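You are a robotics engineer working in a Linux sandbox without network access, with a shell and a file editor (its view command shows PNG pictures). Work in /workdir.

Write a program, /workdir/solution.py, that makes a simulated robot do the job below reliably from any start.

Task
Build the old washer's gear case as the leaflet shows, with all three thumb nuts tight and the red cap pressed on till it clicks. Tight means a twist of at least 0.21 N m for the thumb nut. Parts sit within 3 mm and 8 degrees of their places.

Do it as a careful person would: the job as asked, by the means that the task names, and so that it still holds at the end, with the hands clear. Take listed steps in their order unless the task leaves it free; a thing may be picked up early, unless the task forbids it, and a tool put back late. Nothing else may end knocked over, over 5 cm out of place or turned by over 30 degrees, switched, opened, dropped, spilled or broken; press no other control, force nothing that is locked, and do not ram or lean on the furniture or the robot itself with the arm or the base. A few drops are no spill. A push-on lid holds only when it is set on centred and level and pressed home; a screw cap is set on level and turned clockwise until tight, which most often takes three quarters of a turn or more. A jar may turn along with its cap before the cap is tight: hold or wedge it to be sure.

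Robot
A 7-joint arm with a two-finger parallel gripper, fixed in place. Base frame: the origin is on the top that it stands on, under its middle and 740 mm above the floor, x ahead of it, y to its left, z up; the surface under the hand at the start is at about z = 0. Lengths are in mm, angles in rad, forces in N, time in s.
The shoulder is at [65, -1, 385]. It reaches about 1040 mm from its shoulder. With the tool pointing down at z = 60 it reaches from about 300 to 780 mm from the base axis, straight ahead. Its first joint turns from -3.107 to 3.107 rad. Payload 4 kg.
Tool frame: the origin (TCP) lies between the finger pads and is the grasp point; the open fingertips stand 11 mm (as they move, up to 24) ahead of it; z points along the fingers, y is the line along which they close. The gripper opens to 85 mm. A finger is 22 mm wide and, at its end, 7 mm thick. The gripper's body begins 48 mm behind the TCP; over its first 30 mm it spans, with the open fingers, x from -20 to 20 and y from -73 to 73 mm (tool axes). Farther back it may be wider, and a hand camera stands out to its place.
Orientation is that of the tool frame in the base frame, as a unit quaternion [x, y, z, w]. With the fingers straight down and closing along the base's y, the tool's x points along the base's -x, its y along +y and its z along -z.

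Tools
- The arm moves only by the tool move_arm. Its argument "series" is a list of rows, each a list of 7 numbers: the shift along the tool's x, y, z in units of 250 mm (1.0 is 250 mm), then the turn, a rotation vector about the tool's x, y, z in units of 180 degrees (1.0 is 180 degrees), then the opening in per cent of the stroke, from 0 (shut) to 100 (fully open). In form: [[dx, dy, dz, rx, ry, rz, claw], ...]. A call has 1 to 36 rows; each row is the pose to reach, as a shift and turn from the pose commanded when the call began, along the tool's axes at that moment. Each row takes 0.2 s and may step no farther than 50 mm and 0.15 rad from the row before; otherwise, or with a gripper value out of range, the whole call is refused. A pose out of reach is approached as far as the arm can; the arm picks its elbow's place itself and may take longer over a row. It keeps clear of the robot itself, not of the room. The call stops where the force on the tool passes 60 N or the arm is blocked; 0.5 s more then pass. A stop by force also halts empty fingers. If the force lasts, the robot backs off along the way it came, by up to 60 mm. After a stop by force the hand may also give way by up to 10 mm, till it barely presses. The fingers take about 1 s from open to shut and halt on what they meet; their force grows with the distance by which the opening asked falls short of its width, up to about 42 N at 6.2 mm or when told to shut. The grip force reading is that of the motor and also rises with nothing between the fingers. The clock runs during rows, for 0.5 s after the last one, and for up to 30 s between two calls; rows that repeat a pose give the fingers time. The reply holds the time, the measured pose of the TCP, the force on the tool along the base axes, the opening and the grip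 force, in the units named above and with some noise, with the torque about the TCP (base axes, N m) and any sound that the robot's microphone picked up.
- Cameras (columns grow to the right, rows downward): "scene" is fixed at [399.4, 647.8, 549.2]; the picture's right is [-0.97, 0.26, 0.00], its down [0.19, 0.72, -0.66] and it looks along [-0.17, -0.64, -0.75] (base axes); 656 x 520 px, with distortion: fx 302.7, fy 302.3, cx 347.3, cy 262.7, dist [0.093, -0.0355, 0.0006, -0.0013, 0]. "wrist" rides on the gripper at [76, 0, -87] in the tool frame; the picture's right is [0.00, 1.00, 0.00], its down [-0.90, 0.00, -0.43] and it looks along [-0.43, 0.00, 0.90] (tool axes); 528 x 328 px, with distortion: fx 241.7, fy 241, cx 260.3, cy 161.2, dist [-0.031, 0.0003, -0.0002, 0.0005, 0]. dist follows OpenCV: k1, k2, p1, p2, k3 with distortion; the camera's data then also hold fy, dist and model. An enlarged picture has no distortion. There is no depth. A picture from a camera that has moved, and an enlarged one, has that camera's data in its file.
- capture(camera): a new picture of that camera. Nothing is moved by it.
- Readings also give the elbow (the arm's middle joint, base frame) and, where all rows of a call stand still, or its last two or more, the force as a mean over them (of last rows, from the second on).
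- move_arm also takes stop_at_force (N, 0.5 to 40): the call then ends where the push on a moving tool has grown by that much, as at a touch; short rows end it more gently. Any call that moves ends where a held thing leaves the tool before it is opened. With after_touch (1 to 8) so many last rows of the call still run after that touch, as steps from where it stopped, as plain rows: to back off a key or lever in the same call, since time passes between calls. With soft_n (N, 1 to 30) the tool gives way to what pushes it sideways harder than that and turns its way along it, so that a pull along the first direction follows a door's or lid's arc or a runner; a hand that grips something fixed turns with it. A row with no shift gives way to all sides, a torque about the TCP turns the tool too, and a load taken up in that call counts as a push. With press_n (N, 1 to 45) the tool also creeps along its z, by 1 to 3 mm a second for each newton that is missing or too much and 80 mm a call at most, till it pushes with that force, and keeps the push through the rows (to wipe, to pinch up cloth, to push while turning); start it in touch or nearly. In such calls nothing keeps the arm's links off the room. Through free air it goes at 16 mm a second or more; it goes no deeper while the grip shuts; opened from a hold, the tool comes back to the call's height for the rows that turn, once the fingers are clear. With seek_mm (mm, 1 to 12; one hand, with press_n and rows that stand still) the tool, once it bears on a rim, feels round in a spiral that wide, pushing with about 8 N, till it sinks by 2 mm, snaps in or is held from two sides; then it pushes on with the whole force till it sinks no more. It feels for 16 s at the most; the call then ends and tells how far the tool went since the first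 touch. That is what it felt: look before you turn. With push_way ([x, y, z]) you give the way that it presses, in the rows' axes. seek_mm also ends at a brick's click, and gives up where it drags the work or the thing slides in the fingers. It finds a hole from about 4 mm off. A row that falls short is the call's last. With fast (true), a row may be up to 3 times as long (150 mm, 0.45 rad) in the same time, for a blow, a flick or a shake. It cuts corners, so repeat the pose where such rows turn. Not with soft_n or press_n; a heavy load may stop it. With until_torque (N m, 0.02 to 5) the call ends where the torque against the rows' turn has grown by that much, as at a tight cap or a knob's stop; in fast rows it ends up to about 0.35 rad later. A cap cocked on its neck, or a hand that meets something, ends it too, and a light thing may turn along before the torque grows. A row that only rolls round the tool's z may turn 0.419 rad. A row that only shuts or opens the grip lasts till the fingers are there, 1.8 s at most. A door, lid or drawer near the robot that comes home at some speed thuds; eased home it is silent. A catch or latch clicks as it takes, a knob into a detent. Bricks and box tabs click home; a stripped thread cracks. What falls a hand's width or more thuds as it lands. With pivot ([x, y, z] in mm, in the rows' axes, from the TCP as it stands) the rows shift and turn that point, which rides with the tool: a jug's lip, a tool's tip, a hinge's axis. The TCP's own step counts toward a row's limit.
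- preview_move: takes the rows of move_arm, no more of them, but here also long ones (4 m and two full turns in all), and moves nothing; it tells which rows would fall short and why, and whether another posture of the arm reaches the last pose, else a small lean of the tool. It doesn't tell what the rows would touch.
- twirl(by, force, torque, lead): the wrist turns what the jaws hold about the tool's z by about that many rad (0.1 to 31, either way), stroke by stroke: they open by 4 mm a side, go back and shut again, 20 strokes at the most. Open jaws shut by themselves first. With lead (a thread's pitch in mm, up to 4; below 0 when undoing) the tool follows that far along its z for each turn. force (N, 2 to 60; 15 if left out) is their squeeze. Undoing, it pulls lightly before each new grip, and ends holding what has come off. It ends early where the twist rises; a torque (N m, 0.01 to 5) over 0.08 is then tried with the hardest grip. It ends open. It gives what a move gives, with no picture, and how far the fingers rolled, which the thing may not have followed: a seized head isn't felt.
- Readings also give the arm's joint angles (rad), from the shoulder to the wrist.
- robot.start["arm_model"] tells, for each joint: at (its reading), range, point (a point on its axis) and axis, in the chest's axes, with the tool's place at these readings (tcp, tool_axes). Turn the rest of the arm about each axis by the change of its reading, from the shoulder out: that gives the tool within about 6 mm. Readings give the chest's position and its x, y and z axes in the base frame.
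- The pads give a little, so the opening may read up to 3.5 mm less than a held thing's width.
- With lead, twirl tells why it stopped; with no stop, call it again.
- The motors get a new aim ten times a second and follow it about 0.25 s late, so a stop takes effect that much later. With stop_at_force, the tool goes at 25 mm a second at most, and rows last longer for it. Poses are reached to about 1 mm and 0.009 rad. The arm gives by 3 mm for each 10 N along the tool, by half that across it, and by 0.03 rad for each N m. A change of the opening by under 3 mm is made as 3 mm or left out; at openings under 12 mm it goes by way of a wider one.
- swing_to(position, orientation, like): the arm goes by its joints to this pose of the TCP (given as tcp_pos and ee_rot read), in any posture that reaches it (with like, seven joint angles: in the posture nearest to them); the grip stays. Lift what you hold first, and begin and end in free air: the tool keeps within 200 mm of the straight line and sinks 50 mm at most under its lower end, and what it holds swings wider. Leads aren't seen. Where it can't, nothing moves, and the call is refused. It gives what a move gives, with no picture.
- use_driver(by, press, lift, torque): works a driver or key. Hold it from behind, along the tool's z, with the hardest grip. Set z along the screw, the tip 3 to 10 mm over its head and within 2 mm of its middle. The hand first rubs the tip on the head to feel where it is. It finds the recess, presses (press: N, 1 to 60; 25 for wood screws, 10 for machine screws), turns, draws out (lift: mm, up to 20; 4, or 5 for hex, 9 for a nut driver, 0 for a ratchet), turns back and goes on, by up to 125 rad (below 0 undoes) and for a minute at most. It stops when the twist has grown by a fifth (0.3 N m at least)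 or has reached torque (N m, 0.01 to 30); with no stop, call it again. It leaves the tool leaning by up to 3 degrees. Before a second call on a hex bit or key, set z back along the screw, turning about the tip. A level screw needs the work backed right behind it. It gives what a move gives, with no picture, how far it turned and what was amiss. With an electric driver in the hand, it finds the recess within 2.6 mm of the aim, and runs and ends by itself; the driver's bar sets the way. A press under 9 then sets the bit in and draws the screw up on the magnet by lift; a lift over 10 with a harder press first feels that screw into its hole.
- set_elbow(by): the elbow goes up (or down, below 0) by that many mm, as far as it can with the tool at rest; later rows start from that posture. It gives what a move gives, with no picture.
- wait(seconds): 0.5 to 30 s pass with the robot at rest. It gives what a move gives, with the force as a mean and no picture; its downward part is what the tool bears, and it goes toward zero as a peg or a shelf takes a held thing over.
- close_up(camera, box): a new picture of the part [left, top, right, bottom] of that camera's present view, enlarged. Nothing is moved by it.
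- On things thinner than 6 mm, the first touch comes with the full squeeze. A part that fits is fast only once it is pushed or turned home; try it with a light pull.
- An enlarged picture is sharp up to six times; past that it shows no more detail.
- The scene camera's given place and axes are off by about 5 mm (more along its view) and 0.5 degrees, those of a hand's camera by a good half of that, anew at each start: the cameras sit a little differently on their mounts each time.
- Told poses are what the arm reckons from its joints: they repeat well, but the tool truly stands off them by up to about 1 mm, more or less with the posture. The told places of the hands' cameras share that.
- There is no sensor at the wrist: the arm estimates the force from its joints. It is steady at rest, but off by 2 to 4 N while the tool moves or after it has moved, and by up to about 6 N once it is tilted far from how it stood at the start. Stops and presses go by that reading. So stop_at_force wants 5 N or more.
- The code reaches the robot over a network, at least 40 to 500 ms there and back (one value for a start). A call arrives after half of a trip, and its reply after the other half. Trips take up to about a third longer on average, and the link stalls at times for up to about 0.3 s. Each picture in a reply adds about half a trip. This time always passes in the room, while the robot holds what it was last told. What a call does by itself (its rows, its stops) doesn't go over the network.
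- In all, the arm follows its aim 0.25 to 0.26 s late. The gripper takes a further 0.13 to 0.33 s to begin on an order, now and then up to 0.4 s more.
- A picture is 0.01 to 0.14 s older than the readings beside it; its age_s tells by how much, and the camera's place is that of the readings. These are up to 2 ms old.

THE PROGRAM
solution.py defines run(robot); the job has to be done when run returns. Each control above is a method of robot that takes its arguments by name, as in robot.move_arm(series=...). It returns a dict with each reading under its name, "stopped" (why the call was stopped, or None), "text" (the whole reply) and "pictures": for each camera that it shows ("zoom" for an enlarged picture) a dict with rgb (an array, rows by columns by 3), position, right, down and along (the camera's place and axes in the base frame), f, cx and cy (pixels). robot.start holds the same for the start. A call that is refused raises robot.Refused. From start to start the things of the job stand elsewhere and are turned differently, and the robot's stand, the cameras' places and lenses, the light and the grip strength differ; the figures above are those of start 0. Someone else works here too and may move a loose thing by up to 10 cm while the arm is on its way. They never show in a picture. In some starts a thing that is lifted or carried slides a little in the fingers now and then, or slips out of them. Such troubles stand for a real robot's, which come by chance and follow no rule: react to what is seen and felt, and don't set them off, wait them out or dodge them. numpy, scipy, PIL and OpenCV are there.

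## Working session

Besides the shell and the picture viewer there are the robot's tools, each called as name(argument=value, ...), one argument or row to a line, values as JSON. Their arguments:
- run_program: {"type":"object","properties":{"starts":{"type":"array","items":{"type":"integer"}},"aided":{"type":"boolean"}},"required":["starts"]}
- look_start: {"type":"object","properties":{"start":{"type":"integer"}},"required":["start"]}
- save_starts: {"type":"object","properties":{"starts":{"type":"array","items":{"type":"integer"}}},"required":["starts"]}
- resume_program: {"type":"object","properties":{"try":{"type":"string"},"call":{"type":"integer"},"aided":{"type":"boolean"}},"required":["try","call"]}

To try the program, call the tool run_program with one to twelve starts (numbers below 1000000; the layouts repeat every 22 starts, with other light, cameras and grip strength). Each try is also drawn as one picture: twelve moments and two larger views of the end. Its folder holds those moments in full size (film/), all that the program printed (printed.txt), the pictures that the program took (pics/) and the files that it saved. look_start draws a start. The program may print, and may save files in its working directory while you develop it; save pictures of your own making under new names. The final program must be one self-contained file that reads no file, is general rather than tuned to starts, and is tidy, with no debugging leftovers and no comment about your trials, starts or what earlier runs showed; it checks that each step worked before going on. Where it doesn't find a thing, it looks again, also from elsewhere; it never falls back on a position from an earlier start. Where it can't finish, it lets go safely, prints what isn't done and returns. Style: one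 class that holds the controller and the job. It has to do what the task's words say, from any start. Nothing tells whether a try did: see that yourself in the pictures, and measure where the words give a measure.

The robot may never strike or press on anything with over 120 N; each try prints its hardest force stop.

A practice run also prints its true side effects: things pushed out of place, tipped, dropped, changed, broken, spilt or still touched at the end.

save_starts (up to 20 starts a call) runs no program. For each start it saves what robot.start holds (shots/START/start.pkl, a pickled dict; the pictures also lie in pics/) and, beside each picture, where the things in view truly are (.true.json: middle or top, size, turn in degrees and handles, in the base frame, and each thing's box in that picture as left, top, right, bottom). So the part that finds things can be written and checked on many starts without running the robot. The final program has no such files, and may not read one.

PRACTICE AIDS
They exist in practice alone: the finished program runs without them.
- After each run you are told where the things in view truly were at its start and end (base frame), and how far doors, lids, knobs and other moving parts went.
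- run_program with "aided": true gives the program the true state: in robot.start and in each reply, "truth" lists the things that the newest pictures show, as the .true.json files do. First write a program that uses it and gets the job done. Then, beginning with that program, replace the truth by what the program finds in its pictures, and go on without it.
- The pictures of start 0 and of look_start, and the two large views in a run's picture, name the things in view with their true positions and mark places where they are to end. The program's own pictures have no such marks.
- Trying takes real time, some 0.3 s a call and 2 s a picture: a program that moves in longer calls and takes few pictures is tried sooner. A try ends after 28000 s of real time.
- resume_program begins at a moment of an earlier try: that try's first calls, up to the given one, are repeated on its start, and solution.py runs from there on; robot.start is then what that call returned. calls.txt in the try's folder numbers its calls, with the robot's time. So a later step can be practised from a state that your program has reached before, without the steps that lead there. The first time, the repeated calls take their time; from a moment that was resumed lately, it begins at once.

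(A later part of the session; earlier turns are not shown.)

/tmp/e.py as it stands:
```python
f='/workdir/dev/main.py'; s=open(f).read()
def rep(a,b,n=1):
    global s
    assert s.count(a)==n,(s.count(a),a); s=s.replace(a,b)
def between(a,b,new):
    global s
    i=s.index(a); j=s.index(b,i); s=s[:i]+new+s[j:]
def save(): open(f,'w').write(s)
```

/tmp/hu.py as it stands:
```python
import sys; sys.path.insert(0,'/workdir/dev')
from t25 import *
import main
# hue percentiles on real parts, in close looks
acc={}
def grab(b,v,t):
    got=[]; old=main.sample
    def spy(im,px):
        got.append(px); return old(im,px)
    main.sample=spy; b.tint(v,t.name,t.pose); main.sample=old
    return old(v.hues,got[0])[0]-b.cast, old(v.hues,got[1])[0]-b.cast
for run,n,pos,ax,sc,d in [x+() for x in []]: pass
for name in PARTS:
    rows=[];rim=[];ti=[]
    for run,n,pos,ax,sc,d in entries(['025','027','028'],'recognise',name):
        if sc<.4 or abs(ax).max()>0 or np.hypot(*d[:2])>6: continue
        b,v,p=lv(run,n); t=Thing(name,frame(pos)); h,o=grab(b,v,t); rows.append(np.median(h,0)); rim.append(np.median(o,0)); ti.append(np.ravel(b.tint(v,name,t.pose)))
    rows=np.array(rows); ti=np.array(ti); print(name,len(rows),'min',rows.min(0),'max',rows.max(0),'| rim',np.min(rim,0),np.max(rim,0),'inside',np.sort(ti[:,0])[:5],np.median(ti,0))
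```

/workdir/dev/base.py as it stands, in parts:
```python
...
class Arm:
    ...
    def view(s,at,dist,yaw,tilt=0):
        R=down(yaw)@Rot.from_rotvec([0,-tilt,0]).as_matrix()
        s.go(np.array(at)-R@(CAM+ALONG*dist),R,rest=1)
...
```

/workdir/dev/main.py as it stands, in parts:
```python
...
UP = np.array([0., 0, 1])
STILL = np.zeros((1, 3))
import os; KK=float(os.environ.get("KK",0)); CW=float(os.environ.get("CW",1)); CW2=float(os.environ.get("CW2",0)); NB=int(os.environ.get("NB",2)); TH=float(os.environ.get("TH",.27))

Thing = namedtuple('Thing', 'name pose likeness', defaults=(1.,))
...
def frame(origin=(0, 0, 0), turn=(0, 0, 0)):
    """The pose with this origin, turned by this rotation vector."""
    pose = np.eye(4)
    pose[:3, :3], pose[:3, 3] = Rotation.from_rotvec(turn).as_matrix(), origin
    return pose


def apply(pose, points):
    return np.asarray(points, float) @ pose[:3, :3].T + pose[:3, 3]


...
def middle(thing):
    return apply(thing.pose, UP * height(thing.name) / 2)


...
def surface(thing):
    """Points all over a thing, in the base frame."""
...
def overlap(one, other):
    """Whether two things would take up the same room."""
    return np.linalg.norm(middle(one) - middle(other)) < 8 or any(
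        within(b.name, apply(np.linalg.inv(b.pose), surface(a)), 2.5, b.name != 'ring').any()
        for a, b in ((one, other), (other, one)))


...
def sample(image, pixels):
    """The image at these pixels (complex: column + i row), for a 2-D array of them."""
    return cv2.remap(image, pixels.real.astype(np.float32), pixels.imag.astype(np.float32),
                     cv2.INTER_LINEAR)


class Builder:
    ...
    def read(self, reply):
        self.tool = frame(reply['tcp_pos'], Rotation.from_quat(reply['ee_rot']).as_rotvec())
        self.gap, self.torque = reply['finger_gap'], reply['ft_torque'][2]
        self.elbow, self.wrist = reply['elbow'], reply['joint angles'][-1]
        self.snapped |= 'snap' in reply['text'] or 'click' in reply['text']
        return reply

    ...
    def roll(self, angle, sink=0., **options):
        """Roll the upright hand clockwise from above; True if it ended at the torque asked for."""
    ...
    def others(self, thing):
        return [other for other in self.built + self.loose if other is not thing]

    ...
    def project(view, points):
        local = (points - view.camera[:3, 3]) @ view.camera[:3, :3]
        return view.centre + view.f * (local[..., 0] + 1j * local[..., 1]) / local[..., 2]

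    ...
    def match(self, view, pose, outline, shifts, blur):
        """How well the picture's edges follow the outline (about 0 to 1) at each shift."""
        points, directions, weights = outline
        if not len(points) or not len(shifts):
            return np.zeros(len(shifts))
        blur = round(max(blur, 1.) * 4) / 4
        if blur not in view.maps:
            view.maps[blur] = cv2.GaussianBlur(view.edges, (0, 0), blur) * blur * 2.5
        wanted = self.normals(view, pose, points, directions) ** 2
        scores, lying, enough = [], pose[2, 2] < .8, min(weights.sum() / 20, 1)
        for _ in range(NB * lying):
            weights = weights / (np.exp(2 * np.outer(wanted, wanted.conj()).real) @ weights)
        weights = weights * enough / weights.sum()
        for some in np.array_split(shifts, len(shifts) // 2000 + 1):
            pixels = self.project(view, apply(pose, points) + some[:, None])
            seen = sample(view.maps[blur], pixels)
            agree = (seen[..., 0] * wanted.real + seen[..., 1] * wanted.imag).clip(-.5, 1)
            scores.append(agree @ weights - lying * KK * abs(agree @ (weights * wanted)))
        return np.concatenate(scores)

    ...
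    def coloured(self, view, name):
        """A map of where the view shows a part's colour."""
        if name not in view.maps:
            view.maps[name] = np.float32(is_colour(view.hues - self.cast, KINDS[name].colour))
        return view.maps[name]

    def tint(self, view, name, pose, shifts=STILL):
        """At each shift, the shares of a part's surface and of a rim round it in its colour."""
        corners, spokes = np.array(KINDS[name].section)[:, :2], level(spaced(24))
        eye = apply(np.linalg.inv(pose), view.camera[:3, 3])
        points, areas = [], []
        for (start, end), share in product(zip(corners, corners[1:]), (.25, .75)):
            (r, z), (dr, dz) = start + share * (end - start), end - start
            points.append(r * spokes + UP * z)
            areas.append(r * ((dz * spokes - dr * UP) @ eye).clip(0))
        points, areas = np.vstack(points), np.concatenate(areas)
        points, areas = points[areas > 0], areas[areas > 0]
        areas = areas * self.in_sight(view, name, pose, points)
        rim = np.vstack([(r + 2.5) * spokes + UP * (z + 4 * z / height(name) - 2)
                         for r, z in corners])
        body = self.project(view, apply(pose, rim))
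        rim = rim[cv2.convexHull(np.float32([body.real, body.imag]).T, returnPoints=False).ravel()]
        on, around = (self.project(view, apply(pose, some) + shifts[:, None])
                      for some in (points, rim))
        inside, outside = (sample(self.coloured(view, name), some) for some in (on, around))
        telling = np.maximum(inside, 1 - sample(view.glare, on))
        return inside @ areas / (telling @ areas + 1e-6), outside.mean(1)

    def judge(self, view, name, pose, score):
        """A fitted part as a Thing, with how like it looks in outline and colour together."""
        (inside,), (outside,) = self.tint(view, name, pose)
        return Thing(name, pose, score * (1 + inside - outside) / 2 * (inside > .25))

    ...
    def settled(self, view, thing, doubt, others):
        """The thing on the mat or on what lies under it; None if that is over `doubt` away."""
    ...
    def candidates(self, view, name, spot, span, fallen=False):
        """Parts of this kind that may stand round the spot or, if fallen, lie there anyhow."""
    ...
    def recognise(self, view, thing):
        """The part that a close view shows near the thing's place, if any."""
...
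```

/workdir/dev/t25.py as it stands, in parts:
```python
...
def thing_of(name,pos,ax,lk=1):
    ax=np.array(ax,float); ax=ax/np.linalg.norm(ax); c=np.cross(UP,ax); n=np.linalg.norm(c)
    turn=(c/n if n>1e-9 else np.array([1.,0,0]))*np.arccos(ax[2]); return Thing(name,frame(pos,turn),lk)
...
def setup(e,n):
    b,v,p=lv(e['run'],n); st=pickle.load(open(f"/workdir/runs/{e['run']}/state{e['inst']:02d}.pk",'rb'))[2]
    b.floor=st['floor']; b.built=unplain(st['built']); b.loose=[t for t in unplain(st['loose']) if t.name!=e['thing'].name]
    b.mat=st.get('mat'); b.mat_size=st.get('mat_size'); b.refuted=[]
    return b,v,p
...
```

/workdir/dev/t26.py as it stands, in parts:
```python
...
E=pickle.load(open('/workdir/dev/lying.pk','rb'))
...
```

View /tmp/rF.png

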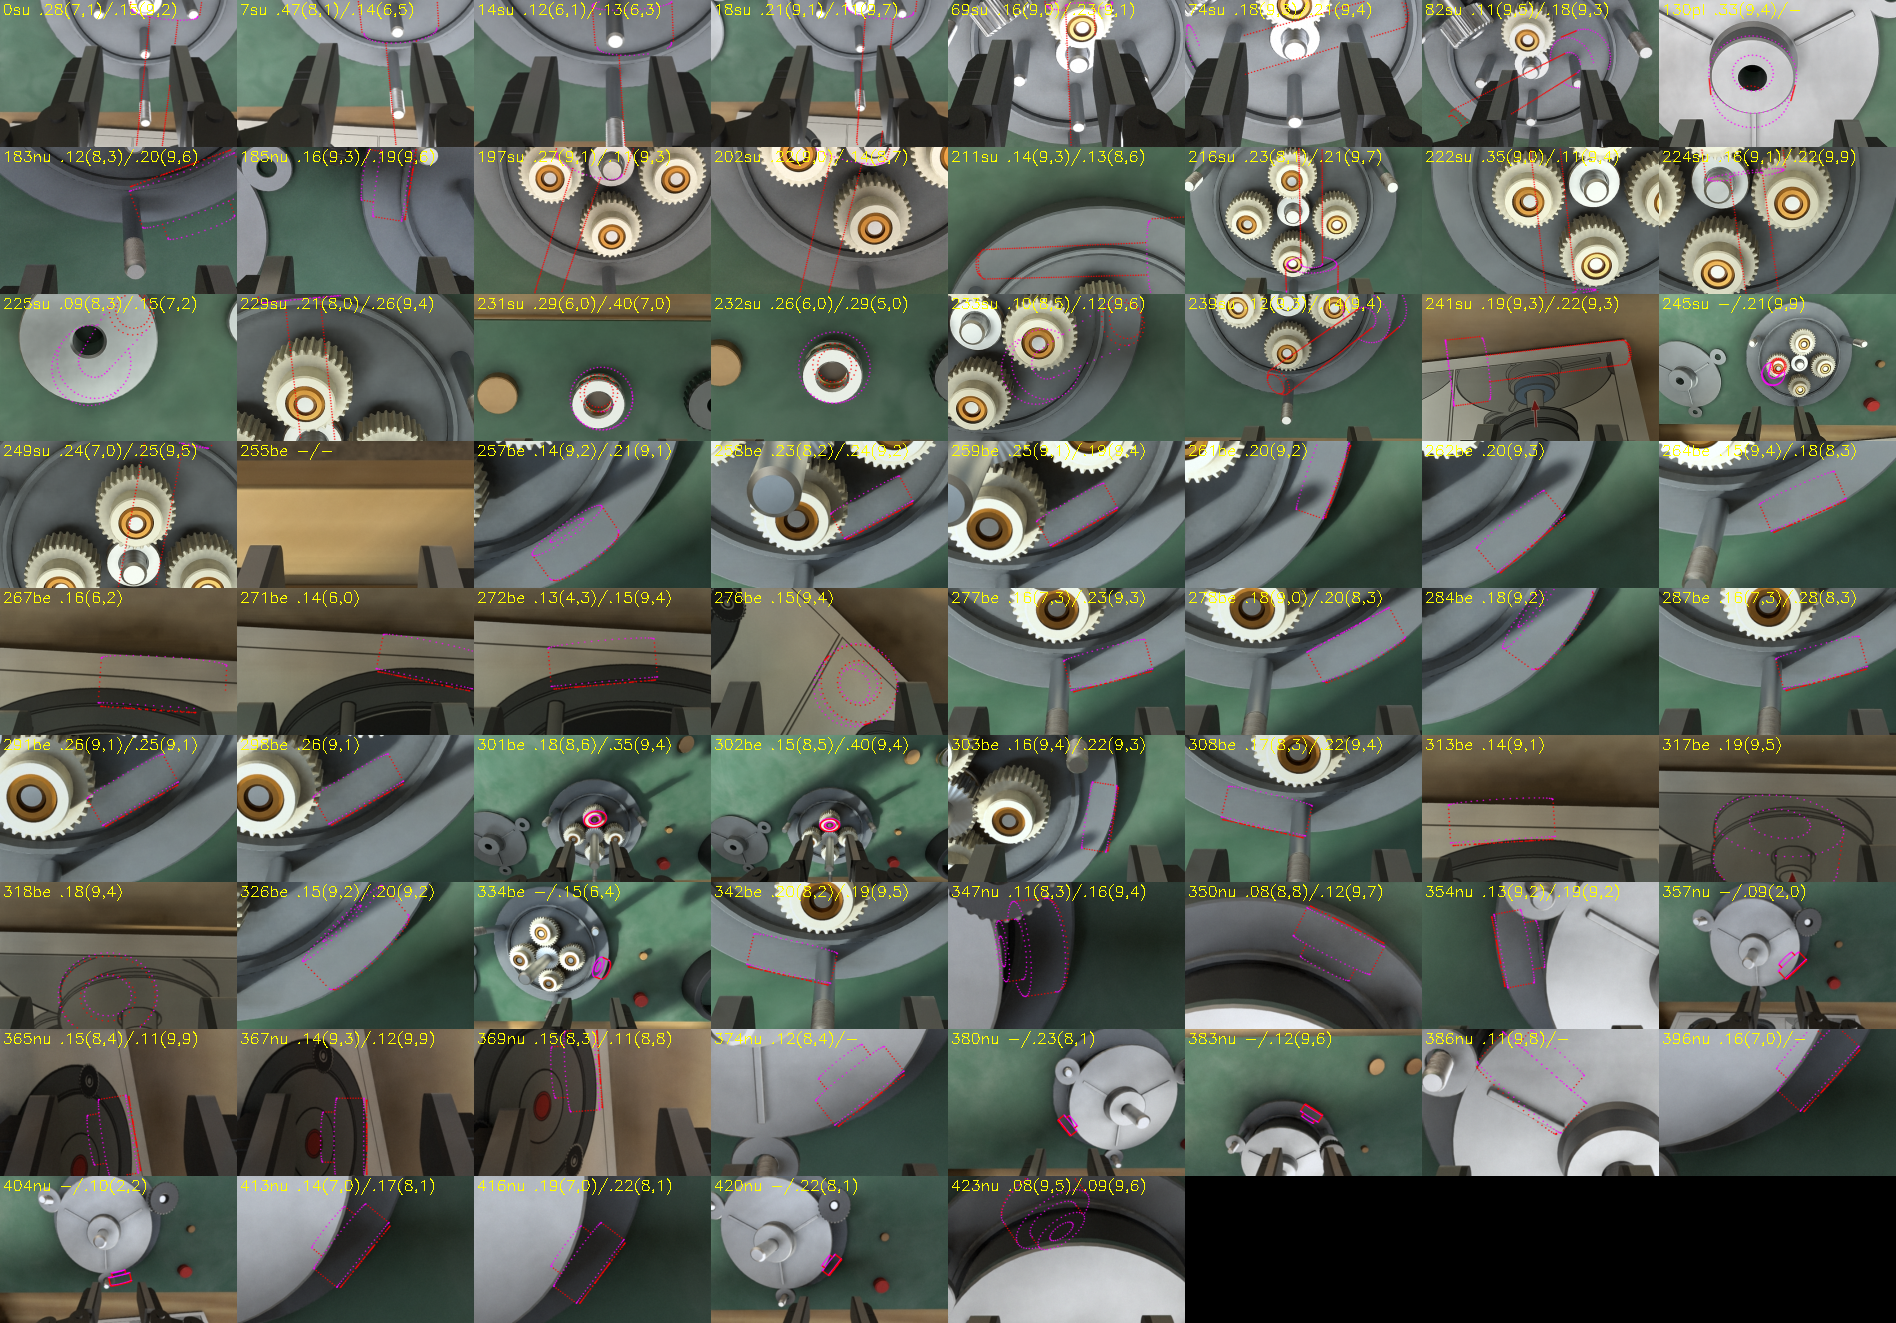

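```bash
cd /workdir && python - <<'E'
exec(open('/tmp/e.py').read())
between("        body = self.project(view, apply(pose, rim))","    def judge(",'''        body = self.project(view, apply(pose, rim))
        hull = cv2.convexHull(np.float32([body.real, body.imag]).T, returnPoints=False).ravel()
        rim = np.vstack(np.linspace(rim[hull], rim[np.roll(hull, 1)], 4)[1:3])
        lengths = np.tile(abs(body[hull] - body[np.roll(hull, 1)]), 2)
        on, around = (self.project(view, apply(pose, some) + shifts[:, None])
                      for some in (points, rim))
        inside = sample(self.coloured(view, name), on)
        outside = 1 - sample(1 - self.coloured(view, name), around)
        telling = np.maximum(inside, 1 - sample(view.glare, on))
        return inside @ areas / (telling @ areas + 1e-6), outside @ lengths / lengths.sum()

''')
rep('''        for _ in range(NB * lying):
            weights = weights / (np.exp(2 * np.outer(wanted, wanted.conj()).real) @ weights)
''','''        if lying:
            weights = weights / ((np.exp(NB * (np.outer(wanted, wanted.conj()).real - 1)) + FL) @ weights)
''')
rep('NB=int(os.environ.get("NB",2))','NB=float(os.environ.get("NB",2)); FL=float(os.environ.get("FL",0))')
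save()
E
export OMP_NUM_THREADS=1 OPENBLAS_NUM_THREADS=1; python /tmp/hu.py | sed 's/min.*inside/ inside/';  TH=.15 NB=1.5 python dev/t26.py T F | sed -E 's/\([0-9],[0-9]\)//g; s/[0-9]+[a-z]+ -(\/-)?;//g'
```

```text
bearing 61  inside [0.77 0.79 0.79 0.8  0.8 ] [0.86 0.  ]
bush 137  inside [0.83 0.84 0.85 0.86 0.86] [0.93 0.  ]
planet 146  inside [0.52 0.54 0.54 0.55 0.55] [0.7 0. ]
sun 39  inside [0.67 0.7  0.7  0.7  0.7 ] [0.73 0.01]
ring 23  inside [0.79 0.86 0.86 0.86 0.89] [0.92 0.15]
cover 21  inside [0.97 0.98 0.98 0.99 0.99] [0.99 0.22]
nut 68  inside [0.82 0.83 0.83 0.84 0.84] [0.89 0.  ]
seal 22  inside [0.54 0.55 0.61 0.83 0.85] [0.94 0.  ]
pulley 21  inside [0.99 1.   1.   1.   1.  ] [1. 0.]
cap 21  inside [0.96 0.96 0.97 0.97 0.97] [0.97 0.  ]
T 3su .45; 10su .40/.39; 12su .39/.42;   28ca .27/.34; 34pl .51; 40pl .50; 50bu .74; 51su .38; 58su .37/.44; 86su .32; 88su .54; 89ca .53; 90bu .29/.19; 93bu .17/.22; 96bu .18/.21; 99su .56; 106su .51; 115su .38; 117ca .65; 118pl .33; 126pl .32; 132pl .34; 135pl .51; 136pl .51; 137pl .17; 138su .41;  144ca -/.40; 145ca .59/.50; 146bu .43; 152bu .50; 155bu .48; 157bu .82; 158su .34/.32; 160su -/.57; 161pl .43; 162pl .43; 163su .30/.36; 192bu .57; 194bu .86; 195bu .58; 198su .38; 203su .45; 205su .45; 208su .34; 214su .32; 215su .19/.21; 227su .40/.37; 234su .18/.37; 250su .33; 252su .38/.35; 254su -/.26; 346nu .35/.34; 351nu .34/.30; 407nu .37/.29; 429nu .38/.34; 430nu .38/.31 | mean s 3.2
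F 0su -/.29;    69su .18/.17; 74su -/.22; 82su .19/-; 130pl .30/-; 183nu .16/.23; 185nu .17/.23; 197su -/.22; 202su -/.16; 211su -/.16; 216su -/.19; 222su .16/.25; 224su .16/.25;  229su -/.28; 231su .29/.40; 232su .26/.30; 233su -/.17;  241su .21/.22; 245su -/.21; 249su -/.18;  257be .15/.27; 258be .27/.24; 259be .29/.25; 261be .21; 262be .24; 264be .19/.27; 267be .24;  272be -/.18;  277be .18/.32; 278be .22/.26; 284be .16; 287be .17/.29; 291be .27/.28; 298be .19; 301be -/.33; 302be -/.39; 303be .19/.20; 308be .18/.29; 313be .17; 317be .16; 318be .23; 326be .18/.27; 334be .16/.23; 342be .19/.29; 347nu -/.17;  354nu .24/.21;  365nu .21/.22;  369nu .19/.18;  380nu -/.24;     413nu .16/.21; 416nu .16/.24; 420nu -/.24; 423nu -/- | mean s 5.2
```

```bash
cd /workdir && export OMP_NUM_THREADS=1 OPENBLAS_NUM_THREADS=1; for cw in "CW=.4 CW2=0" "CW=.4 CW2=.4"; do env $cw TH=.15 NB=1.5 python dev/t26.py T | sed -E 's/\([0-9],[0-9]\)//g'; done; cat > /tmp/d.py <<'E'
import sys; sys.path.insert(0,'/workdir/dev')
from t26 import *
for i in eval(sys.argv[1]):
    e=E[i]; e['thing']=Thing(*e['thing']); b,v,p=setup(e,e['ns'][0]); print(i,e['run'],e['ns'],e['thing'].pose[:3,3],e['thing'].pose[:3,2],e['old'],b.floor)
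    old=b.settled
    def st(view,t,d,o):
        r=old(view,t,d,o); print('   ',t.pose[:3,3],t.pose[:3,2],round(t.likeness,2),'low',round(surface(t)[:,2].min(),1),r is not None,[x.name for x in o if overlap(t,x)]); return r
    b.settled=st; b.recognise(v,e['thing'])
E
CW=.4 TH=.1 NB=1.5 python /tmp/d.py 24,25,90,93,140,144,160,254
```

```text
T 3su .45; 10su .40/.39; 12su .39/.42; 24su -/-; 25su -/-; 28ca .27/.34; 34pl .51; 40pl .50; 50bu .74; 51su .38; 58su .37/.44; 86su .32; 88su .54; 89ca .54; 90bu .29/.22; 93bu .17/.22; 96bu .19/.21; 99su .53; 106su .51; 115su .38; 117ca .65; 118pl -; 126pl .32; 132pl .34; 135pl .52; 136pl .51; 137pl .50; 138su .41; 140ca -/-; 144ca .30/.40; 145ca .59/.55; 146bu .47; 152bu .49; 155bu .48; 157bu .82; 158su .34/.31; 160su -/.57; 161pl .43; 162pl .43; 163su .30/.36; 192bu .57; 194bu .86; 195bu .58; 198su .38; 203su .45; 205su .45; 208su .34; 214su .32; 215su .16/.20; 227su .40/.37; 234su .20/.21; 250su .32; 252su .38/.35; 254su -/.26; 346nu .35/.34; 351nu .34/.30; 407nu .37/.29; 429nu .38/.34; 430nu .38/.31 | mean s 3.4
T 3su .45; 10su .40/.38; 12su .41/.42; 24su -/-; 25su -/-; 28ca .28/.33; 34pl .51; 40pl .50; 50bu .74; 51su .38; 58su .37/.44; 86su .32; 88su .54; 89ca .54; 90bu .27/.22; 93bu .17/.22; 96bu .19/.22; 99su .53; 106su .51; 115su .38; 117ca .65; 118pl -; 126pl .31; 132pl .34; 135pl .52; 136pl .51; 137pl .50; 138su .41; 140ca -/.36; 144ca -/.40; 145ca .59/.55; 146bu .47; 152bu .49; 155bu .48; 157bu .82; 158su .34/.31; 160su -/.57; 161pl .43; 162pl .43; 163su .30/.36; 192bu .57; 194bu .86; 195bu .58; 198su .38; 203su .45; 205su .45; 208su .34; 214su .39; 215su .17/.21; 227su .33/.37; 234su .19/.22; 250su .35; 252su .38/.35; 254su -/.26; 346nu .36/.34; 351nu .35/.30; 407nu .37/.29; 429nu .37/.34; 430nu .38/.30 | mean s 4.2
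24 019_start0 [263, 264] [242. 419.  25.] [-0.86  0.5  -0.14] sun 241,422,28 0.40 ax[-0.86, 0.47, -0.18] 7.483355914158206
    [241.24 419.99  24.22] [-0.86  0.5  -0.14] 0.33 low 6.7 False ['planet']
    [240.88 420.47  24.37] [-0.86  0.47 -0.2 ] 0.34 low 2.2 False ['planet']
    [241.39 420.18  24.47] [-0.86  0.5  -0.13] 0.32 low 7.5 False ['planet']
    [240.66 418.66  23.33] [-0.85  0.52 -0.12] 0.32 low 7.5 False ['planet']
25 019_start0 [266, 267] [241. 422.  28.] [-0.86  0.47 -0.18] sun 241,420,24 0.42 ax[-0.86, 0.5, -0.13] 7.483355914158206
    [238.81 416.64  15.82] [-0.86  0.47 -0.18] 0.31 low -5.1 False []
    [240.37 421.12  25.59] [-0.87  0.43 -0.25] 0.37 low -1.0 False ['planet']
    [240.67 418.86  25.9 ] [-0.86  0.49 -0.15] 0.29 low 7.5 False ['planet']
    [240.74 418.35  23.64] [-0.85  0.52 -0.12] 0.34 low 7.5 False ['planet']
90 019_start4 [71, 72] [368. 336.  50.] [ 0.97 -0.25  0.05] None 7.683287865186406
    [367.11 330.77  38.2 ] [ 0.97 -0.25  0.05] 0.14 low 28.2 True []
    [368.06 334.87  40.89] [ 0.97 -0.26  0.04] 0.17 low 30.9 True []
    [366.9  326.63  17.65] [ 0.97 -0.26  0.04] 0.15 low 7.7 False ['base']
    [368.16 307.46  31.25] [0.26 0.96 0.03] 0.29 low 21.3 True []
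93 019_start4 [82, 83] [380. 307.  66.] [ 0.15  0.91 -0.38] None 7.683287865186406
    [373.7  304.2   34.37] [ 0.15  0.91 -0.38] 0.17 low 14.7 True ['base']
    [367.   303.82  31.54] [ 0.27  0.87 -0.41] 0.37 low 10.9 False ['base']
    [366.96 302.58  30.36] [ 0.25  0.84 -0.47] 0.36 low 7.7 False ['base']
    [381.54 330.87  38.58] [-0.31 -0.06  0.95] 0.13 low 35.4 True []
140 020_start1 [432, 433] [351. 380.  59.] [-0.23 -0.71  0.66] None 7.58313911028958
    [350.72 376.93  48.81] [-0.23 -0.71  0.66] 0.65 low 40.6 False ['pin']
    [350.79 377.31  49.43] [-0.24 -0.72  0.66] 0.65 low 41.2 False ['pin']
    [353.59 365.01  16.34] [-0.25 -0.75  0.61] 0.18 low 7.7 False ['base', 'bearing']
    [350.79 377.31  49.42] [-0.24 -0.72  0.66] 0.65 low 41.2 False ['pin']
144 020_start1 [452, 453] [348. 380.  73.] [-0.12 -0.34 -0.93] cap 349,379,72 0.33 ax[-0.09, -0.35, -0.93] 7.58313911028958
    [348.72 375.89  64.67] [-0.12 -0.34 -0.93] 0.3 low 46.5 False ['pin']
    [348.65 376.41  65.87] [-0.11 -0.34 -0.94] 0.3 low 47.7 True ['pin']
    [351.53 359.78  25.61] [ 0.08 -0.36 -0.93] 0.14 low 7.4 False ['base', 'post', 'bearing']
    [350.95 377.16  49.12] [-0.24 -0.72  0.66] 0.65 low 40.9 False ['pin']
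160 020_start4 [252, 253] [429. 458.  13.] [0.16 0.29 0.94] sun 429,456,8 0.51 7.4833261208085755
254 027_start8812 [380, 381] [494. 389.  11.] [0.2  0.34 0.92] sun 492,388,7 0.54 6.683262379339434
```

```bash
cd /workdir && grep -h -B0 'held thing left' runs/0{17,23,24,25,27,28}_*/log.txt | grep '^#' | grep -v 'release<press\|press<install' | sed -E 's/F=.*gap=/gap=/; s/; the comm.*//' | cut -c1-170; cat > dev/t28.py <<'E'
# rank of the true fallen part among an overview's candidates
import sys; sys.path.insert(0,'/workdir/dev')
from t26 import *
def job(i):
    e=E[i]; e['thing']=Thing(*e['thing']); b,v,p=setup(e,e['ns'][0]); true=b.recognise(v,e['thing']) or e['thing']; name=true.name
    L=[re.match(r'  -> fallen (\d+) (\[.*?\])',l) for l in open(f"/workdir/runs/{e['run']}/log.txt")]
    L=[(int(m[1]),np.array(eval(m[2]))) for m in L if m and int(m[1])<e['ns'][0]]
    if not L: return ''
    n=L[-1][0]; spots=[s for k,s in L if k==n]; b,v,p=setup(e,n); t0=time.time(); base=b.built[0].pose[:3,3]
    spot=np.r_[spots[0][:2],b.floor]
    if b.mat_size is None: b.mat,b.mat_size=frame((350,361,0),UP*1.57),np.array([300,760.])
    found=b.candidates(v,name,spot,.6*(v.tool[2,3]-8),fallen=True)
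    for z in (25,58) if np.linalg.norm(spot-base)<200 else (): found+=b.candidates(v,name,base+UP*z,85,fallen=True)
    found=[b.settled(v,t,20,b.others(None)) for t in found if t.likeness>.15]
    found=sorted(filter(None,found),key=lambda t:-t.likeness); found=list(filter(b.is_borne,filter(b.has_room,found)))
    px=b.project(v,middle(true)); sc=v.f/np.linalg.norm(middle(true)-v.camera[:3,3])
    return f"{i}{name[:2]} {time.time()-t0:.0f}s "+' '.join(f"{t.likeness:.2f}"[1:]+('' if abs(b.project(v,middle(t))-px)/sc>12 else '*' if t.pose[:3,2]@true.pose[:3,2]>.9 else '+') for t in found[:5])
if __name__=='__main__':
    for r in Pool(2).map(job,eval(sys.argv[1]) if sys.argv[1:] else [3,34,51,86,89,96,99,115,117,118,138,140,146,158,161,163,192,198,208,214,227,252,346,351,407,429],1): print(r,end=' | ')
E
export OMP_NUM_THREADS=1 OPENBLAS_NUM_THREADS=1 CW=.4 NB=1.5 TH=.29; time python dev/t28.py
```

```text
#77 t=134 r=3 move_arm[16] travel<sight  p=[417.3, 401.2, 136.2] gap=0.0 gf=18.6 j7=0.52 stopped in row 11: the held thing left the tool
#80 t=172 r=5 move_arm[22] travel<_drops  p=[364.5, 303.2, 125.0] gap=0.0 gf=24.6 j7=0.89 stops so far: 1 | stopped in row 15: the held thing left the tool
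#68 t=127 r=4 move_arm[17] travel<_drops  p=[421.7, 351.1, 122.6] gap=0.0 gf=25.9 j7=0.78 stopped in row 8: the held thing left the tool
#99 t=147 r=3 move_arm[13] travel<sight  p=[556.3, 397.8, 148.2] gap=0.0 gf=27.3 j7=0.82 stopped in row 5: the held thing left the tool
#65 t=115 r=4 move_arm[14] travel<sight  p=[468.2, 402.8, 148.4] gap=0.0 gf=27.5 j7=0.34 stopped in row 5: the held thing left the tool
#360 t=574 r=7 move_arm[15] travel<sight  p=[557.8, 448.0, 89.5] gap=0.0 gf=25.7 j7=0.41 stops so far: 1, the hardest at 112 N | stopped in row 5: the held thing left the
#776 t=1282 r=7 move_arm[14] travel<sight  p=[167.4, 332.7, 111.4] gap=14.8 gf=1.3 j7=0.10 stops so far: 1, the hardest at 112 N | stopped in row 7: the held thing left t
#805 t=1166 r=5 move_arm[14] travel<sight  p=[84.2, 340.1, 82.7] gap=40.3 gf=1.5 j7=-0.13 stopped in row 4: the held thing left the tool
#153 t=231 r=5 move_arm[12] travel<sight  p=[219.9, 388.0, 135.5] gap=0.0 gf=28.6 j7=0.36 stopped in row 8: the held thing left the tool
#500 t=740 r=5 move_arm[10] travel<sight  p=[439.1, 387.0, 155.6] gap=0.0 gf=31.0 j7=0.43 heard: thud | stopped in row 8: the held thing left the tool
#549 t=815 r=6 move_arm[17] travel<sight  p=[414.1, 295.1, 159.0] gap=0.0 gf=34.8 j7=0.61 stopped in row 14: the held thing left the tool
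#57 t=103 r=4 move_arm[9] travel<sight  p=[448.1, 402.6, 148.5] gap=0.0 gf=26.7 j7=0.69 stopped in row 5: the held thing left the tool
#226 t=362 r=6 move_arm[8] travel<sight  p=[433.9, 336.8, 176.2] gap=0.0 gf=26.8 j7=0.67 stopped in row 4: the held thing left the tool
#687 t=1140 r=5 move_arm[14] travel<sight  p=[225.3, 306.2, 123.5] gap=0.0 gf=25.3 j7=0.35 stopped in row 9: the held thing left the tool
#67 t=108 r=4 move_arm[14] travel<sight  p=[441.8, 386.0, 148.0] gap=0.0 gf=26.8 j7=0.27 stopped in row 8: the held thing left the tool
#107 t=164 r=5 move_arm[13] travel<sight  p=[488.4, 371.4, 149.8] gap=0.0 gf=33.7 j7=0.43 heard: thud | stopped in row 8: the held thing left the tool
#274 t=428 r=5 move_arm[10] travel<sight  p=[445.2, 403.3, 132.1] gap=0.0 gf=30.5 j7=0.98 stopped in row 6: the held thing left the tool
#120 t=227 r=5 move_arm[14] travel<sight  p=[536.4, 372.8, 148.8] gap=0.0 gf=34.7 j7=0.86 heard: thud | stopped in row 7: the held thing left the tool
#446 t=789 r=5 move_arm[2] withdraw<regroup  p=[523.6, 432.9, 92.7] gap=0.0 gf=31.5 j7=0.36 stopped in row 2: the held thing left the tool
#460 t=845 r=5 move_arm[9] travel<set_down  p=[530.8, 394.5, 107.0] gap=0.0 gf=32.3 j7=0.80 stopped in row 9: the held thing left the tool
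#64 t=123 r=4 move_arm[14] travel<sight  p=[473.1, 406.5, 147.0] gap=0.0 gf=25.3 j7=0.51 stopped in row 5: the held thing left the tool
#484 t=791 r=6 move_arm[2] withdraw<regroup  p=[398.7, 540.3, 122.4] gap=0.0 gf=28.3 j7=1.13 stopped in row 2: the held thing left the tool
#588 t=1204 r=6 move_arm[2] withdraw<regroup  p=[403.7, 539.7, 85.0] gap=0.0 gf=27.9 j7=0.84 stopped in row 2: the held thing left the tool
#421 t=652 r=11 move_arm[12] travel<sight  p=[516.8, 299.6, 184.2] gap=0.0 gf=27.0 j7=1.23 stopped in row 4: the held thing left the tool
#494 t=791 r=10 move_arm[15] travel<sight  p=[585.7, 456.8, 88.1] gap=0.0 gf=26.3 j7=0.44 stopped in row 4: the held thing left the tool
#804 t=1575 r=13 move_arm[8] travel<sight  p=[401.3, 385.0, 159.5] gap=0.0 gf=26.4 j7=1.31 stopped in row 3: the held thing left the tool
#943 t=1879 r=10 move_arm[17] travel<sight  p=[597.6, 412.3, 90.7] gap=0.0 gf=24.6 j7=0.71 stopped in row 6: the held thing left the tool
#374 t=600 r=9 move_arm[12] travel<sight  p=[461.5, 301.3, 193.2] gap=0.0 gf=34.8 j7=1.18 heard: thud | stopped in row 6: the held thing left the tool
3su 10s .27* .24 .19 .19 .17 | 34pl 15s .43* .43* .29+ .26 .23 | 51su 28s .54* .33 .24 .24 .23 | 86su 26s .28* .22 .22 .21 .21 | 89ca 1s  | 96bu 5s .31+ .31+ .25+ .21+ .21 | 99su 29s .40* .26 .23 .22 .21 | 115su 27s .30* .23 .23 .21 .21 | 117ca 1s  | 118pl 15s .36* .34 .32 .25 .22 | 138su 24s .37* .34 .23 .21 .17 | 140ca 2s .69* .40+ | 146bu 4s .52 .40* .39* .24 .22 | 158su 28s .51* .26 .25 .22 .21 | 161pl 18s .64* .33+ .27+ .25 .25 | 163su 9s .39* .36 .29 .23 .18 | 192bu 2s .76 .67 .48* .24 .17 | 198su 27s .32* .32* .26 .23 .22 | 208su 23s .47* .24 .23 .22 .18 | 214su 10s .39* .24 .20 .19 .16 | 227su 25s .40* .26 .23 .22 .19 | 252su 26s .46* .25 .25 .25 .21 | 346nu 3s .52 .22+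 .19 | 351nu 1s .64 .22+ | 407nu 2s .59 .23+ | 429nu 3s .57 .36* .20+ | 
real	3m39.343s
user	7m10.582s
sys	0m0.979s
```

```bash
cd /workdir && for r in runs/028_*; do grep -B5 '^NEG ring' $r/log.txt | grep 'fit height_on' | tail -1 | cut -c1-150; done; echo; grep -h -B1 -- '-> height_on [-0-9]' runs/02[578]_*/log.txt | grep 'fit height_on' | sed -E 's/.*height_on ([a-z]+) .*score ([0-9.]+) tint \[([0-9.]+).*/\1 \2 \3/' | sort | awk '{a[$1]=a[$1]" "$2; n[$1]++} END{for(k in a) print k, n[k], substr(a[k],1,70)}'; echo NEG; for r in runs/028_*; do awk '/== install/{f=1} /^NEG/{f=0} f && /fit height_on/' $r/log.txt; done | sed -E 's/.*height_on ([a-z]+) .*score ([-0-9.]+) tint \[([0-9.]+).*/\1 \2 \3/' | sort -r | awk '{a[$1]=a[$1]" "$2"/"$3; n[$1]++} END{for(k in a) print k, n[k], substr(a[k],1,70)}'
```

```text
   fit height_on ring [349.63, 345.67, 19.58] axis [-0.071, 0.091] head 30.1 score 0.25 tint [0.94, 0.58] d=[-0.9, 0.8, -2.0]
   fit height_on ring [351.67, 347.91, 19.01] axis [0.068, 0.02] head 30.2 score 0.22 tint [0.95, 0.67] d=[1.3, 2.2, -2.8]
   fit height_on ring [348.77, 346.61, 18.98] axis [-0.062, -0.05] head 30.1 score 0.31 tint [1.0, 0.96] d=[-0.5, 1.4, -2.6]
   fit height_on ring [351.18, 346.87, 19.28] axis [0.053, 0.048] head 30.6 score 0.27 tint [1.0, 0.75] d=[1.6, 1.1, -2.7]
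   fit height_on ring [351.77, 345.73, 17.2] axis [-0.143, 0.058] head 30.6 score 0.31 tint [0.99, 0.88] d=[1.4, 0.6, -4.6]
   fit height_on ring [351.28, 346.53, 25.78] axis [0.106, 0.054] head 30.1 score 0.20 tint [0.75, 0.54] d=[0.7, 1.6, 4.1]
   fit height_on ring [349.45, 345.73, 18.65] axis [-0.035, 0.094] head 30.0 score 0.25 tint [1.0, 0.85] d=[-1.2, 0.7, -3.0]
   fit height_on ring [349.09, 347.13, 18.03] axis [-0.119, 0.004] head 30.4 score 0.26 tint [0.99, 0.92] d=[-0.8, 2.1, -3.0]
   fit height_on ring [351.88, 346.31, 18.99] axis [0.062, 0.044] head 29.9 score 0.23 tint [0.96, 0.71] d=[1.1, 1.3, -2.6]
   fit height_on ring [353.77, 346.65, 25.63] axis [0.03, 0.118] head 29.7 score 0.21 tint [0.92, 0.62] d=[2.4, 1.4, 3.9]

cap 49  0.45 0.51 0.62 0.67 0.69 0.72 0.73 0.73 0.75 0.75 0.76 0.76 0.76 0.76
nut 63  0.47 0.47 0.48 0.48 0.50 0.52 0.52 0.53 0.53 0.54 0.55 0.56 0.57 0.57
ring 23  0.31 0.31 0.45 0.55 0.56 0.58 0.59 0.59 0.59 0.61 0.62 0.62 0.63 0.66
pulley 22  0.61 0.61 0.66 0.67 0.67 0.68 0.68 0.69 0.69 0.69 0.70 0.70 0.71 0.71
bush 132  0.62 0.63 0.65 0.65 0.66 0.66 0.67 0.67 0.67 0.68 0.68 0.69 0.70 0.70
bearing 159  0.34 0.35 0.41 0.44 0.45 0.45 0.45 0.46 0.46 0.47 0.47 0.48 0.48 0.49
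sun 37  0.32 0.36 0.36 0.39 0.39 0.39 0.40 0.40 0.40 0.41 0.41 0.42 0.42 0.44
seal 52  0.51 0.54 0.56 0.57 0.58 0.59 0.60 0.60 0.60 0.60 0.60 0.60 0.61 0.61
planet 160  0.30 0.32 0.33 0.34 0.38 0.38 0.39 0.40 0.40 0.40 0.41 0.41 0.41 0.41
cover 21  0.51 0.56 0.58 0.58 0.58 0.58 0.59 0.59 0.59 0.60 0.60 0.60 0.61 0.61
NEG
cap 40  0.13/0.0 0.13/0.0 0.12/0.0 0.12/0.0 0.12/0.0 0.12/0.0 0.12/0.0 0.12/0
nut 120  0.22/0.94 0.22/0.35 0.22/0.32 0.21/0.93 0.21/0.49 0.21/0.3 0.20/0.4 0
bush 176  0.20/0.17 0.20/0.15 0.20/0.0 0.20/0.0 0.20/0.0 0.20/0.0 0.19/0.0 0.19
pulley 40  0.17/0.8 0.17/0.76 0.16/0.84 0.16/0.8 0.16/0.79 0.16/0.77 0.15/0.86 0
ring 38  0.31/1.0 0.31/0.99 0.29/1.0 0.29/0.94 0.28/1.0 0.28/1.0 0.28/0.93 0.2
bearing 88  0.16/0.84 0.15/0.86 0.15/0.82 0.15/0.82 0.15/0.79 0.15/0.79 0.15/0.78
sun 44  0.42/0.92 0.40/0.93 0.39/0.92 0.39/0.89 0.39/0.89 0.38/0.92 0.38/0.79
planet 176  0.35/0.04 0.35/0.04 0.34/0.15 0.34/0.15 0.34/0.02 0.34/0.01 0.33/0.11
seal 40  0.23/0.0 0.22/0.0 0.19/0.0 0.19/0.0 0.19/0.0 0.19/0.0 0.19/0.0 0.18/0
cover 40  0.18/0.78 0.18/0.69 0.17/0.94 0.17/0.63 0.16/0.96 0.16/0.95 0.16/0.94
```

```bash
cd /workdir && cat > /tmp/hn.py <<'E'
import sys; sys.path.insert(0,'/workdir/dev')
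from t25 import *
R={}
for d in sorted(glob.glob('/workdir/runs/02[578]_start*')):
    run=d.split('/')[-1]; neg=False
    try: L=open(d+'/log.txt').read().split('\n')
    except: continue
    for i,l in enumerate(L):
        if l.startswith('#'): n=int(l.split()[0][1:])
        if l.startswith('== install'): neg=run.startswith('028')
        if l.startswith('NEG'): neg=False
        m=re.match(r'   fit height_on ([a-z ]+) \[(.*?)\] axis \[(.*?)\].*score ([0-9.-]*)',l)
        if m and (neg and float(m[4])>.2 or not neg and re.match(r'  -> height_on [-0-9]',L[i+1])):
            b,v,p=lv(run,n); ax=list(eval(m[3])); t=thing_of(m[1],eval(m[2]),ax+[1]); R.setdefault((m[1],neg),[]).append((float(m[4]),*np.ravel(b.tint(v,m[1],t.pose)).round(2),run[4:],n))
for k in sorted(R):
    a=np.array([r[:3] for r in R[k]]); print(k,len(a),'score',np.percentile(a[:,0],[0,5,50,100]),'in',np.percentile(a[:,1],[0,5,50,100]),'out',np.percentile(a[:,2],[0,50,100]))
print(sorted(R['planet',False])[:6])
E
python /tmp/hn.py
```

```text
('bearing', False) 159 score [0.34 0.46 0.67 0.84] in [0.75 0.83 0.92 0.99] out [0.37 0.73 1.  ]
('bush', False) 88 score [0.62 0.66 0.77 0.86] in [0.59 0.68 0.77 0.84] out [0.   0.   0.02]
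('bush tip', False) 44 score [0.67 0.71 0.81 0.9 ] in [0.01 0.02 0.03 0.08] out [0.64 0.68 0.7 ]
('cap', False) 49 score [0.45 0.64 0.78 0.86] in [0.88 0.92 0.97 0.98] out [0.   0.   0.21]
('cover', False) 21 score [0.51 0.56 0.6  0.65] in [0.99 1.   1.   1.  ] out [0.67 0.71 0.77]
('nut', False) 63 score [0.47 0.48 0.62 0.71] in [0.61 0.8  0.91 1.  ] out [0.1  0.43 0.77]
('nut', True) 6 score [0.21 0.21 0.21 0.22] in [0.25 0.25 0.4  0.92] out [0.22 0.47 0.62]
('planet', False) 160 score [0.3  0.4  0.47 0.58] in [0.53 0.7  0.81 1.  ] out [0.04 0.25 0.55]
('planet', True) 164 score [0.21 0.21 0.26 0.35] in [0.   0.01 0.24 0.49] out [0.07 0.45 0.81]
('pulley', False) 22 score [0.61 0.61 0.7  0.77] in [1. 1. 1. 1.] out [0.87 0.92 1.  ]
('ring', False) 21 score [0.45 0.55 0.63 0.78] in [0.98 0.99 1.   1.  ] out [0.59 0.8  0.84]
('ring', True) 29 score [0.21 0.21 0.25 0.31] in [0.65 0.8  0.98 1.  ] out [0.5  0.75 0.88]
('seal', False) 52 score [0.51 0.57 0.64 0.79] in [0.47 0.75 0.82 0.99] out [0.   0.   0.08]
('seal', True) 2 score [0.22 0.22 0.23 0.23] in [0. 0. 0. 0.] out [0.12 0.14 0.16]
('sun', False) 16 score [0.32 0.35 0.4  0.51] in [0.9  0.91 1.   1.  ] out [0.9  0.96 1.  ]
('sun', True) 22 score [0.31 0.31 0.36 0.42] in [0.9  0.9  0.93 0.99] out [0.89 0.96 1.  ]
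('sun tip', False) 21 score [0.45 0.48 0.6  0.76] in [0.51 0.54 1.   1.  ] out [1. 1. 1.]
[(0.3, np.float64(0.97), np.float64(0.13), 'start6604', 150), (0.32, np.float64(0.96), np.float64(0.24), 'start8818', 182), (0.33, np.float64(0.92), np.float64(0.26), 'start8810', 220), (0.34, np.float64(0.91), np.float64(0.21), 'start6604', 211), (0.38, np.float64(0.66), np.float64(0.43), 'start6603', 221), (0.38, np.float64(0.84), np.float64(0.25), 'start6601', 195)]
```

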